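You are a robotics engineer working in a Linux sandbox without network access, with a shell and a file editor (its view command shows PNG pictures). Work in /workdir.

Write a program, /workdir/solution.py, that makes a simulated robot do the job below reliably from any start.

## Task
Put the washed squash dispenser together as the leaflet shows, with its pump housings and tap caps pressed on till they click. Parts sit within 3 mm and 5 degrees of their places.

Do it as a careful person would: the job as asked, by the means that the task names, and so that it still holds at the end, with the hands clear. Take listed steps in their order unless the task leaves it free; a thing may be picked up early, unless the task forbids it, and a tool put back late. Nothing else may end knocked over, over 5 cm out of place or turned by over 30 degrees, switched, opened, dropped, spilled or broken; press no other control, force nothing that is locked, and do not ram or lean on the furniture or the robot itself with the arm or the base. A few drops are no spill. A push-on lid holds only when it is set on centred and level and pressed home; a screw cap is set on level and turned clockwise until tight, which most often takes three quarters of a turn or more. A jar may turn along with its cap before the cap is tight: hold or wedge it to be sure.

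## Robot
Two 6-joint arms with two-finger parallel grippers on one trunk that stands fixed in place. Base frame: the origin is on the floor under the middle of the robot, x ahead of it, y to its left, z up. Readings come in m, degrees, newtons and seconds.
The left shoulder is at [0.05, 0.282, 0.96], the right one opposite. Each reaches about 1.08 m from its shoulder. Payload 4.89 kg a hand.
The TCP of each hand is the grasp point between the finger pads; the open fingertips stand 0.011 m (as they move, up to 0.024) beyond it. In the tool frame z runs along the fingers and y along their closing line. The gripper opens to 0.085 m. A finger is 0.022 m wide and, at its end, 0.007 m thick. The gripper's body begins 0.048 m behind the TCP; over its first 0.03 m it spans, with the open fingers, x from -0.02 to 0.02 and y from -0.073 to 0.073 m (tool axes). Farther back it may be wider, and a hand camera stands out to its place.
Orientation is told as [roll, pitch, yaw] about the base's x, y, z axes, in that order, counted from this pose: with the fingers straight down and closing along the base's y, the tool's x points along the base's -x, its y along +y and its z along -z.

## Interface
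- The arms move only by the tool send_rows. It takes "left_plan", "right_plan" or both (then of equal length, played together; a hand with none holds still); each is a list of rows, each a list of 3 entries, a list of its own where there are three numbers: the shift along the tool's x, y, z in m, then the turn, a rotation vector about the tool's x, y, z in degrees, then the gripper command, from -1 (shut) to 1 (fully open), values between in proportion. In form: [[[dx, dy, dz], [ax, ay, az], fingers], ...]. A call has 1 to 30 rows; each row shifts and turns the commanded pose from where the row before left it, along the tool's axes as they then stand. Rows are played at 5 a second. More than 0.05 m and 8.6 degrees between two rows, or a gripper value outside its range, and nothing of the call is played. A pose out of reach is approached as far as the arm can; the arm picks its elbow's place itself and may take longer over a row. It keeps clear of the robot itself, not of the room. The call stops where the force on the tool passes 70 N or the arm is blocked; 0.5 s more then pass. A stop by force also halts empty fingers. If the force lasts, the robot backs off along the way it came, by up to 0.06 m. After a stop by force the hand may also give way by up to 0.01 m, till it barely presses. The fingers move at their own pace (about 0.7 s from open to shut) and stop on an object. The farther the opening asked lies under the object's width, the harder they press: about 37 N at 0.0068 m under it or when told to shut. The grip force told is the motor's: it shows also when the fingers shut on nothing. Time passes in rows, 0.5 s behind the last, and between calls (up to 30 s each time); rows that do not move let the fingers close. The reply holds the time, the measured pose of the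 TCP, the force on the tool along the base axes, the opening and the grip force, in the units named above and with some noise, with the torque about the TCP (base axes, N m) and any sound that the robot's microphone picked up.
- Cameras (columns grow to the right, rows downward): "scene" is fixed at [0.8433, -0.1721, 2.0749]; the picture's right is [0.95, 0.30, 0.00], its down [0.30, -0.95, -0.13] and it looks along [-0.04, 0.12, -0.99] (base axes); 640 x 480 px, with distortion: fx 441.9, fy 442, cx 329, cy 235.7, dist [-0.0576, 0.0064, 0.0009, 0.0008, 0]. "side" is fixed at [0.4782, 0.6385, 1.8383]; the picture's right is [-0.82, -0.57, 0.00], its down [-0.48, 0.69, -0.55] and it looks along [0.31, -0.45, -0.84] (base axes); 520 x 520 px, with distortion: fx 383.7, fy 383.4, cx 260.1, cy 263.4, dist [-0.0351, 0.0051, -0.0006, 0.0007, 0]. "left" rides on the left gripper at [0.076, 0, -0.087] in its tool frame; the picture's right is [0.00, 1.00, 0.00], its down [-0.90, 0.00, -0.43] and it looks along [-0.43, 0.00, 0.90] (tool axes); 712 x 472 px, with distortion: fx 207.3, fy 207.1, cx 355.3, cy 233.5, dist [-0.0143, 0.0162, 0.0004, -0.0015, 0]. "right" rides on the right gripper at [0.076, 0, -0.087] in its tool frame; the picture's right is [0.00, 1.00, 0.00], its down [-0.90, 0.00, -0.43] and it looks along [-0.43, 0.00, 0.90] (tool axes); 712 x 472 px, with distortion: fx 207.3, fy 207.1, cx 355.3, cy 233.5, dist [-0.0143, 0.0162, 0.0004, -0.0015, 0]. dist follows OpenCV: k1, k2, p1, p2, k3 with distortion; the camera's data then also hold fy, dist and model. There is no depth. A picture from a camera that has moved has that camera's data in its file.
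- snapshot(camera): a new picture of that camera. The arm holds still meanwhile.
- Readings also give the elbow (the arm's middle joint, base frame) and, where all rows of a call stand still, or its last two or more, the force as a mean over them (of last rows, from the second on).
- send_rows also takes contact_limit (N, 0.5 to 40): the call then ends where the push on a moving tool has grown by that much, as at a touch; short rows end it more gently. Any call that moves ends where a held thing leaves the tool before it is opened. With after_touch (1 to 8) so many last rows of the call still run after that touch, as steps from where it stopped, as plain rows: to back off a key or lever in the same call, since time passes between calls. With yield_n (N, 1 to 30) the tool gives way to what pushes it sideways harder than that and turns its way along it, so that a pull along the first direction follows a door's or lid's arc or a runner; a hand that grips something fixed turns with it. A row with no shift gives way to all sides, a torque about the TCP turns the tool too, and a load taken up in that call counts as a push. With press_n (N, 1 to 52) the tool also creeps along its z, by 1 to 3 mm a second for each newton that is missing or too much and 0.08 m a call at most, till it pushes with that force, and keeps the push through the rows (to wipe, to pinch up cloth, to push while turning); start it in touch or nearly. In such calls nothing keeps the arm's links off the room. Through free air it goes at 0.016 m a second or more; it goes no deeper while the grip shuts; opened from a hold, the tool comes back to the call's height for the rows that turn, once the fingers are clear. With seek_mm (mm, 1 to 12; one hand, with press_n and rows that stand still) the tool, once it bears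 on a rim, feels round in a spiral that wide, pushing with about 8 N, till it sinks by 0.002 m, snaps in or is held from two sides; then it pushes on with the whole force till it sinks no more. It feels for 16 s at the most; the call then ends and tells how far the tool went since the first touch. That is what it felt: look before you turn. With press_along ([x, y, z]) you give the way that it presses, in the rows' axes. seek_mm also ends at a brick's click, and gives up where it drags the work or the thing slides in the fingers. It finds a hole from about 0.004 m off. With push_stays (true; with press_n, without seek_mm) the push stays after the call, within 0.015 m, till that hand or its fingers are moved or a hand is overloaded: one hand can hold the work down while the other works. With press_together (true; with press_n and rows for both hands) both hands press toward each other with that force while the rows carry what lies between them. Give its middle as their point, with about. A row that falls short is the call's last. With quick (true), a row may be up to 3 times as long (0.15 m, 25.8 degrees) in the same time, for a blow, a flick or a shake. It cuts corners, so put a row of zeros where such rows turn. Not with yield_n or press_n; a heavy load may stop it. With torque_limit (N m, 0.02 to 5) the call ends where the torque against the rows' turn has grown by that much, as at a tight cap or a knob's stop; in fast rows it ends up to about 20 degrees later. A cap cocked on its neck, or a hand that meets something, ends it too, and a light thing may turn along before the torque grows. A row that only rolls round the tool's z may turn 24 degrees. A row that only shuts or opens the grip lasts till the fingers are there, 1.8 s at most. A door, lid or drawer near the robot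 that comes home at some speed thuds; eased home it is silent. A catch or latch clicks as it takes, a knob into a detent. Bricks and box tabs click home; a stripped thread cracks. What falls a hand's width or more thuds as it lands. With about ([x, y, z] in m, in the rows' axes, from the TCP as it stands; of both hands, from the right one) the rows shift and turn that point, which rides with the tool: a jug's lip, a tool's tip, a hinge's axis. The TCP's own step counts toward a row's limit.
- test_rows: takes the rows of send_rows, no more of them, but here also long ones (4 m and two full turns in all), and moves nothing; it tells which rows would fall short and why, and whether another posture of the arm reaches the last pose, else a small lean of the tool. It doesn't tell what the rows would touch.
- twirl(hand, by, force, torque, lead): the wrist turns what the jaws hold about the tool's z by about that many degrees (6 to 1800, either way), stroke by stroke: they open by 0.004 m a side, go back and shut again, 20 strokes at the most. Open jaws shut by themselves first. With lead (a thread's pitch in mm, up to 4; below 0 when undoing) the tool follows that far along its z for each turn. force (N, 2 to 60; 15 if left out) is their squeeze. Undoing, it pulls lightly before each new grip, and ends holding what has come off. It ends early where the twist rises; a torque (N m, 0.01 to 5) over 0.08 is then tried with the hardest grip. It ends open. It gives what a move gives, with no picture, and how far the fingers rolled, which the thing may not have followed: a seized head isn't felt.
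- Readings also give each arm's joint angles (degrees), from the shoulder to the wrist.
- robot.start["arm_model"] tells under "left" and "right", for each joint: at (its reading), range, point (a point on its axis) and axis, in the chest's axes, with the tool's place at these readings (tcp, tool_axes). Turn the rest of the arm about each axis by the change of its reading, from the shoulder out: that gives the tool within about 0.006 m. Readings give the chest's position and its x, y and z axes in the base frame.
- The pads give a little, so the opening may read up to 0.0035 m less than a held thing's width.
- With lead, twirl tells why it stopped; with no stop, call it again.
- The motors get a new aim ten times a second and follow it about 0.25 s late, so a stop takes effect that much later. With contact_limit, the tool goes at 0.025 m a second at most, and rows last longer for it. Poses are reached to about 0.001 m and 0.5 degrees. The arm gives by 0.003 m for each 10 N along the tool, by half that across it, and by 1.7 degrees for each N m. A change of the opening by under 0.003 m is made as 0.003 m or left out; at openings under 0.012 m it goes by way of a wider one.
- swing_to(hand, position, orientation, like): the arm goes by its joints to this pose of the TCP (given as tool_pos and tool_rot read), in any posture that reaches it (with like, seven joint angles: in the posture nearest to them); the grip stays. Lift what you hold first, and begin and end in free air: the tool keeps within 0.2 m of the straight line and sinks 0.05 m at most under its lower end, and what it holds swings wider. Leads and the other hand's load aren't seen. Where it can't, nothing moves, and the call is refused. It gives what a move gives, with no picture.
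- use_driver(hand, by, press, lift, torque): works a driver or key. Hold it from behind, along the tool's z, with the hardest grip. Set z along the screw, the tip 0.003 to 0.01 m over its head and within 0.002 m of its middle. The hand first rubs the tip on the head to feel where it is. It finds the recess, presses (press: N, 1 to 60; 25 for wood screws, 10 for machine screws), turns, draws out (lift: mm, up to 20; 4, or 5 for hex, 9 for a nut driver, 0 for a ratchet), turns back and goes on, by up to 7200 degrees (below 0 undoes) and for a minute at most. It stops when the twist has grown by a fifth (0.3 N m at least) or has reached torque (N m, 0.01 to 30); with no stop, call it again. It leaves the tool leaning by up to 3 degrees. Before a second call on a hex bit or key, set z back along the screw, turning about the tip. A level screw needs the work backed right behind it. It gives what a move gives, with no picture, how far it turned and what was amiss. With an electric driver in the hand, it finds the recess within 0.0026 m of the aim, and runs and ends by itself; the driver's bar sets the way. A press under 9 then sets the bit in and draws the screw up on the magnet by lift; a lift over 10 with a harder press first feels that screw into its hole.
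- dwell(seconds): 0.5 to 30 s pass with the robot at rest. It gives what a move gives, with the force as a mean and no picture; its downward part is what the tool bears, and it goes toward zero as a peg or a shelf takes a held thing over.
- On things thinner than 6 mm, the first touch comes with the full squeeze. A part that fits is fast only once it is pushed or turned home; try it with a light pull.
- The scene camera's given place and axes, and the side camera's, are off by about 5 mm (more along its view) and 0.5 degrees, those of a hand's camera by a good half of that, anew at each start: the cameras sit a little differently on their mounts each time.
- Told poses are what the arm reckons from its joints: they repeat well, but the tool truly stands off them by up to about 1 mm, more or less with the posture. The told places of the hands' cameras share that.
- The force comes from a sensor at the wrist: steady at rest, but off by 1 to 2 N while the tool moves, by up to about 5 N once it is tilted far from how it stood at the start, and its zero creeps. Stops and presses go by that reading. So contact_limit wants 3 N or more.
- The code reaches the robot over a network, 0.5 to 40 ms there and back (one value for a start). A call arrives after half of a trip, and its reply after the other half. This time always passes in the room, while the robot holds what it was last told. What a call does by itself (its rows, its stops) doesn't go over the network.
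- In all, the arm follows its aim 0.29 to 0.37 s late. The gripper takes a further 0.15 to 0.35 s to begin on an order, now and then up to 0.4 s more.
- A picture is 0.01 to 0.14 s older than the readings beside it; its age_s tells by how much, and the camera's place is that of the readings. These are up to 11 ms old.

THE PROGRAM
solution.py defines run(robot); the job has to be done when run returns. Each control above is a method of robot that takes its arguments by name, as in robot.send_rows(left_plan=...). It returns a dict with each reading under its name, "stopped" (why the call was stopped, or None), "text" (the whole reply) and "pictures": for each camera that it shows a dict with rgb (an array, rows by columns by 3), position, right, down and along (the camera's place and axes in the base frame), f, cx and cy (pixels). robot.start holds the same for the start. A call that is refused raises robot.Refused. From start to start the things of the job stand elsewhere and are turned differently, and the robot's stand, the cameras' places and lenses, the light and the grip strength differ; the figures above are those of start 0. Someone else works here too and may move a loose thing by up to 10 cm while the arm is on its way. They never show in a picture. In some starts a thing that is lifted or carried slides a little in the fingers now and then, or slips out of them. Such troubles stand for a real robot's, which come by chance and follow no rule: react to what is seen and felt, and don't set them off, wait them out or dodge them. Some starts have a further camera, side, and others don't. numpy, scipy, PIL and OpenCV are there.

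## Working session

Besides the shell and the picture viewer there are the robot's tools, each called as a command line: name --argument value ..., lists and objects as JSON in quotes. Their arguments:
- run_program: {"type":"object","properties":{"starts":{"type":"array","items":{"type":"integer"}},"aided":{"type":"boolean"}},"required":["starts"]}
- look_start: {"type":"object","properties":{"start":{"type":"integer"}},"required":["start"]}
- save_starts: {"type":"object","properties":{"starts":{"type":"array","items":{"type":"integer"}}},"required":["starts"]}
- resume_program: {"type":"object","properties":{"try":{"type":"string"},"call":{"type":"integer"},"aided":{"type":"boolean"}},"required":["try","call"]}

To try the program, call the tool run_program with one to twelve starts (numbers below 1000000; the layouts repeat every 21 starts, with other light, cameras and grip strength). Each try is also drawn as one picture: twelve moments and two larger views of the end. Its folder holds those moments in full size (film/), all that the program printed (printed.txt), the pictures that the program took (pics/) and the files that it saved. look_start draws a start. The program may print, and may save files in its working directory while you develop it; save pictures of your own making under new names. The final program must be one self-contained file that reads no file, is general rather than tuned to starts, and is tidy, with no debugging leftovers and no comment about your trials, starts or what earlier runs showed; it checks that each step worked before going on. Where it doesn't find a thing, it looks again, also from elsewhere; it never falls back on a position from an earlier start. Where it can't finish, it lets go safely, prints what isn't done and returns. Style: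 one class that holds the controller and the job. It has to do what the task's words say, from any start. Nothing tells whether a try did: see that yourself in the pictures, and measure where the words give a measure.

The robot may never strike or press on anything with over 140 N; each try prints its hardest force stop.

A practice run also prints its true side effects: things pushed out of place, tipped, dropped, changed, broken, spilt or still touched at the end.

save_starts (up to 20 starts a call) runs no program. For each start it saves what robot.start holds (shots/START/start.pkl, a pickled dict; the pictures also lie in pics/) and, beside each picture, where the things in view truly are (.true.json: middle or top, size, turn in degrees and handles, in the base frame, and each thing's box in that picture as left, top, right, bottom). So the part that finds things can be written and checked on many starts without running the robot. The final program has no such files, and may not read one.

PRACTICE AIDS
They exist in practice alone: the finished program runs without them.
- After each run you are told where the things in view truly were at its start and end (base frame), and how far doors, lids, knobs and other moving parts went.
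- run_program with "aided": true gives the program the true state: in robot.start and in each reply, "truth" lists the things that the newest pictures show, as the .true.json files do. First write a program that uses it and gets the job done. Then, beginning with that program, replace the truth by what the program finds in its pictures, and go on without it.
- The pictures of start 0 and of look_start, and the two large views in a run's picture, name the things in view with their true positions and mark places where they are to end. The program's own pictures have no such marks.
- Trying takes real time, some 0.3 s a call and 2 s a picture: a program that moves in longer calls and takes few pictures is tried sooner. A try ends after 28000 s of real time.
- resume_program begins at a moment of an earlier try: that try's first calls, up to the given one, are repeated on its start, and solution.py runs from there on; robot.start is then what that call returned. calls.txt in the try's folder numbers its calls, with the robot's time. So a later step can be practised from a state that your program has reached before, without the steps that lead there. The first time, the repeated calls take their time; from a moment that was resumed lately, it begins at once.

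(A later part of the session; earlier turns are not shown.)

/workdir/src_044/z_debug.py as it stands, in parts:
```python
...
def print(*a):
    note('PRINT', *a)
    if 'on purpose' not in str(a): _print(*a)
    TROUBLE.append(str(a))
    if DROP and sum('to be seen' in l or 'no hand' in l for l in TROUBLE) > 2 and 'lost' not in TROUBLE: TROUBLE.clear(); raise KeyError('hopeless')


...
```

View /tmp/m.png

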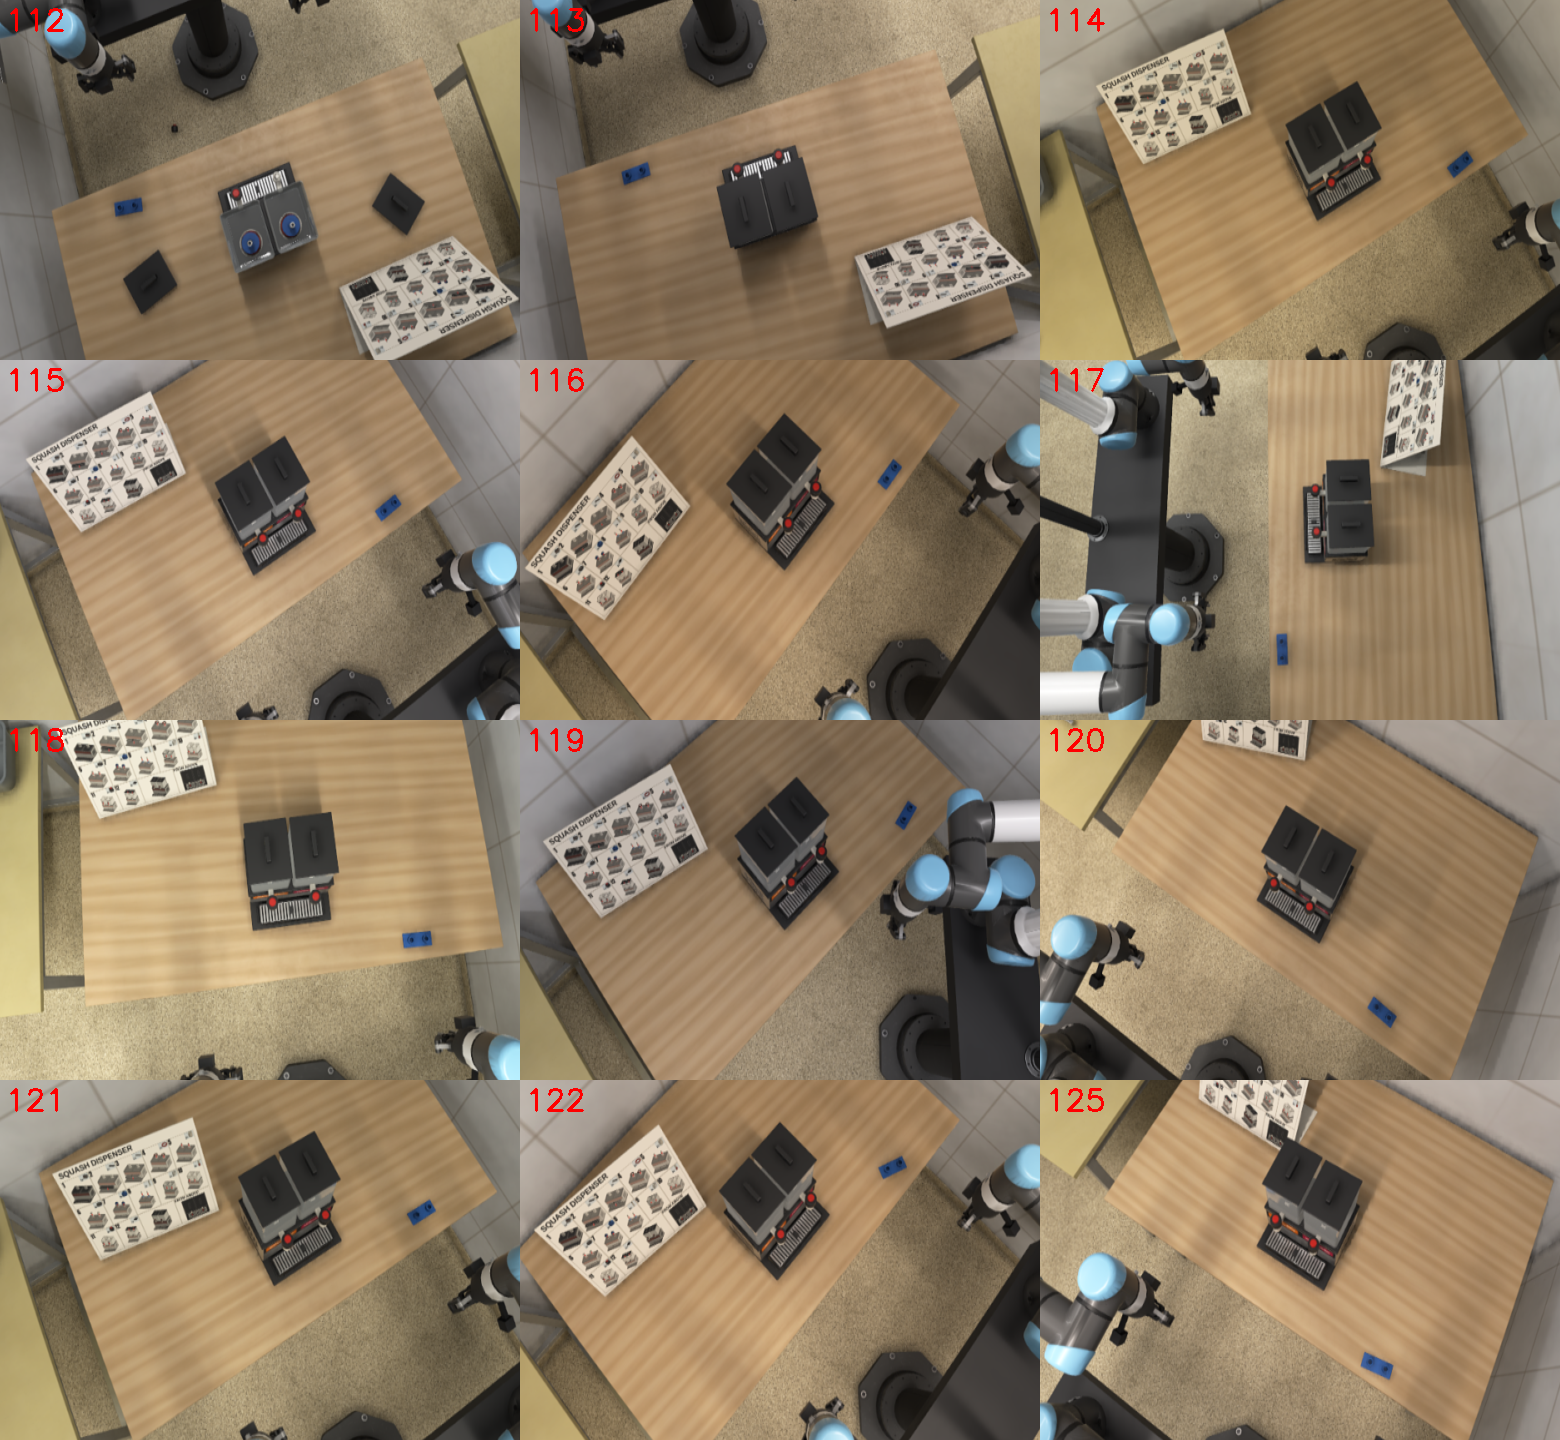

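View /workdir/runs/045_start112/film.png

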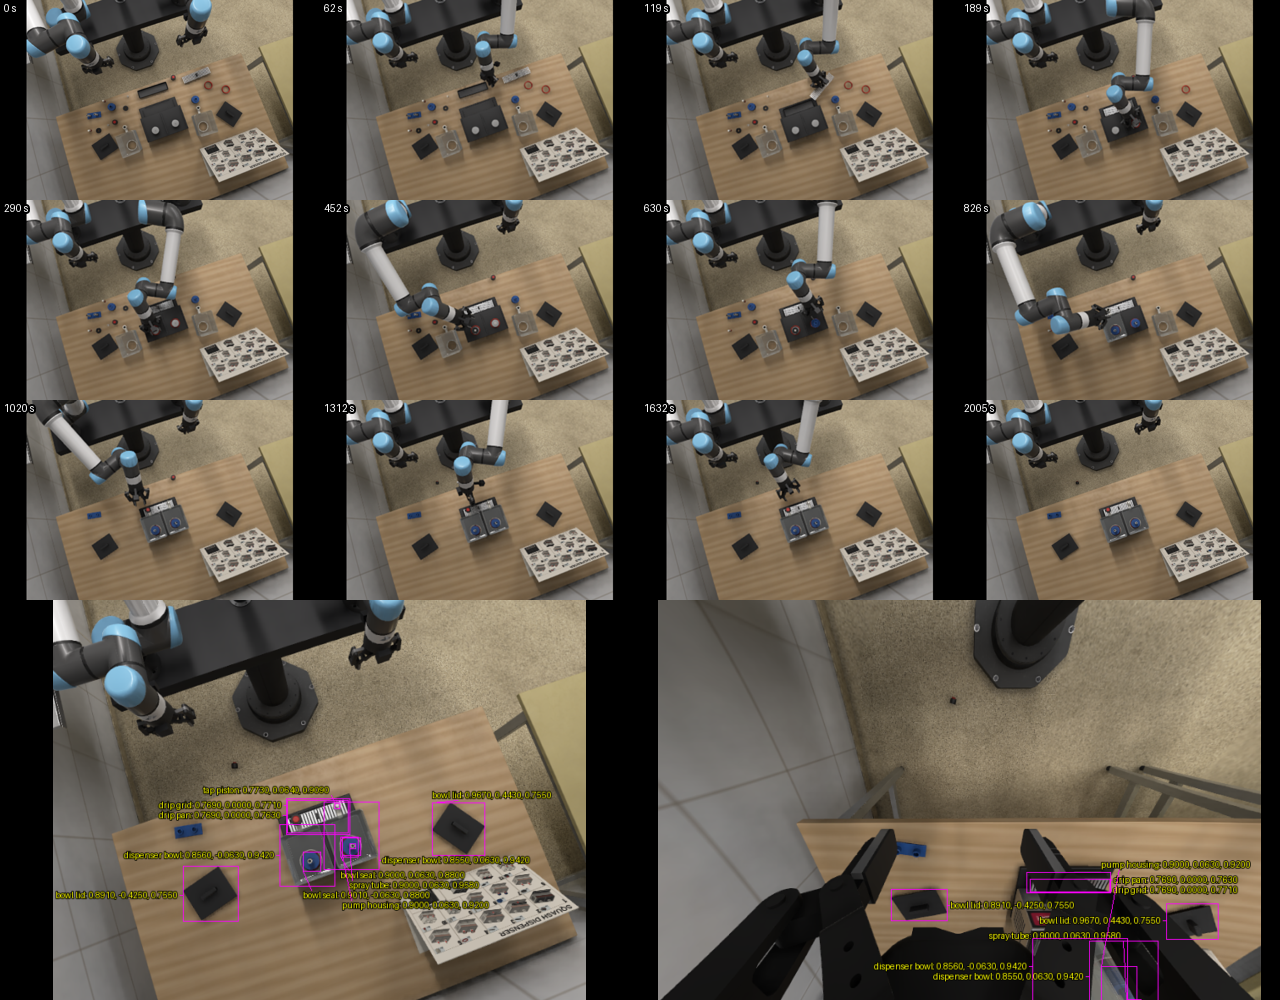

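```bash
cd /workdir && cmp solution.py dev/solution_044.py && echo same && wc -l solution.py && python3 -c "import ast;t=ast.parse(open('solution.py').read());print([ (type(n).__name__,getattr(n,'name','')) for n in t.body if isinstance(n,(ast.ClassDef,ast.FunctionDef))])" && grep -nE "open\(|truth|pickle|imread|imwrite|np\.load|np\.save" solution.py | head
```

```text
same
1952 solution.py
[('FunctionDef', 'frame'), ('FunctionDef', 'turn'), ('FunctionDef', 'spin'), ('FunctionDef', 'spin_of'), ('FunctionDef', 'upright'), ('FunctionDef', 'shifted'), ('FunctionDef', 'inverse'), ('FunctionDef', 'apply'), ('FunctionDef', 'yaw_of'), ('FunctionDef', 'tilt_of'), ('FunctionDef', 'lies'), ('FunctionDef', 'apart'), ('FunctionDef', 'angle_between'), ('FunctionDef', 'leaning'), ('FunctionDef', 'shoulder'), ('FunctionDef', 'posture_for'), ('FunctionDef', 'arm_at'), ('FunctionDef', 'strain'), ('FunctionDef', 'raised'), ('FunctionDef', 'routes'), ('FunctionDef', 'through'), ('FunctionDef', 'swivel'), ('FunctionDef', 'cheapest_chain'), ('FunctionDef', 'fingertip'), ('FunctionDef', 'pinch'), ('FunctionDef', 'hand_blocks'), ('FunctionDef', 'finger_balls'), ('FunctionDef', 'body_balls'), ('FunctionDef', 'box'), ('FunctionDef', 'rod'), ('FunctionDef', 'distance'), ('FunctionDef', 'skin'), ('FunctionDef', 'ring'), ('FunctionDef', 'stroke'), ('FunctionDef', 'facing'), ('FunctionDef', 'flanks'), ('FunctionDef', 'drum'), ('FunctionDef', 'slab'), ('FunctionDef', 'block'), ('FunctionDef', 'offset'), ('FunctionDef', 'clear_of'), ('FunctionDef', 'drums'), ('FunctionDef', 'seal_edges'), ('FunctionDef', 'seated_seal_edges'), ('FunctionDef', 'bush_edges'), ('FunctionDef', 'shaded_bush_edges'), ('FunctionDef', 'seated_bush_edges'), ('FunctionDef', 'impeller_edges'), ('FunctionDef', 'housing_edges'), ('FunctionDef',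 'tube_edges'), ('FunctionDef', 'piston_edges'), ('FunctionDef', 'cap_edges'), ('FunctionDef', 'pan_edges'), ('FunctionDef', 'pan_hollow_edges'), ('FunctionDef', 'grid_edges'), ('FunctionDef', 'grid_top_edges'), ('FunctionDef', 'lid_edges'), ('FunctionDef', 'tap_edges'), ('FunctionDef', 'filled_tap_edges'), ('FunctionDef', 'rim_edges'), ('FunctionDef', 'capped_bowl_edges'), ('FunctionDef', 'bowl_edges'), ('FunctionDef', 'bowl_outline'), ('FunctionDef', 'base_edges'), ('FunctionDef', 'gripper_edges'), ('FunctionDef', 'pinches'), ('FunctionDef', 'askew_cost'), ('FunctionDef', 'stance'), ('FunctionDef', 'resting'), ('FunctionDef', 'tipped'), ('FunctionDef', 'stance_at'), ('FunctionDef', 'middle_of'), ('FunctionDef', 'levelled'), ('FunctionDef', 'stands'), ('FunctionDef', 'kind'), ('FunctionDef', 'on_hubs'), ('FunctionDef', 'make_view'), ('FunctionDef', 'project'), ('FunctionDef', 'sample'), ('FunctionDef', 'cover'), ('FunctionDef', 'hide'), ('FunctionDef', 'without'), ('FunctionDef', 'channel'), ('FunctionDef', 'outline_in'), ('FunctionDef', 'match_edges'), ('FunctionDef', 'fit'), ('FunctionDef', 'camera_mount'), ('FunctionDef', 'plane'), ('FunctionDef', 'tell_colours'), ('FunctionDef', 'colours_at'), ('FunctionDef', 'candidates'), ('FunctionDef', 'ring_votes'), ('FunctionDef', 'ring_candidates'), ('FunctionDef', 'likeliest_base'), ('FunctionDef', 'fit_resting'), ('FunctionDef', 'fit_stray'), ('FunctionDef', 'find'), ('FunctionDef', 'best_of'), ('FunctionDef', 'overlap'), ('FunctionDef', 'heights'), ('FunctionDef', 'in_sight'), ('FunctionDef', 'slopes'), ('FunctionDef', 'edge_votes'), ('FunctionDef', 'attitudes'), ('FunctionDef', 'stray_candidates'), ('FunctionDef', 'vanes_agree'), ('FunctionDef', 'rated'), ('FunctionDef', 'nudged'), ('FunctionDef', 'find_stray'), ('FunctionDef',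 'squared'), ('ClassDef', 'Assembler'), ('FunctionDef', 'run')]
```

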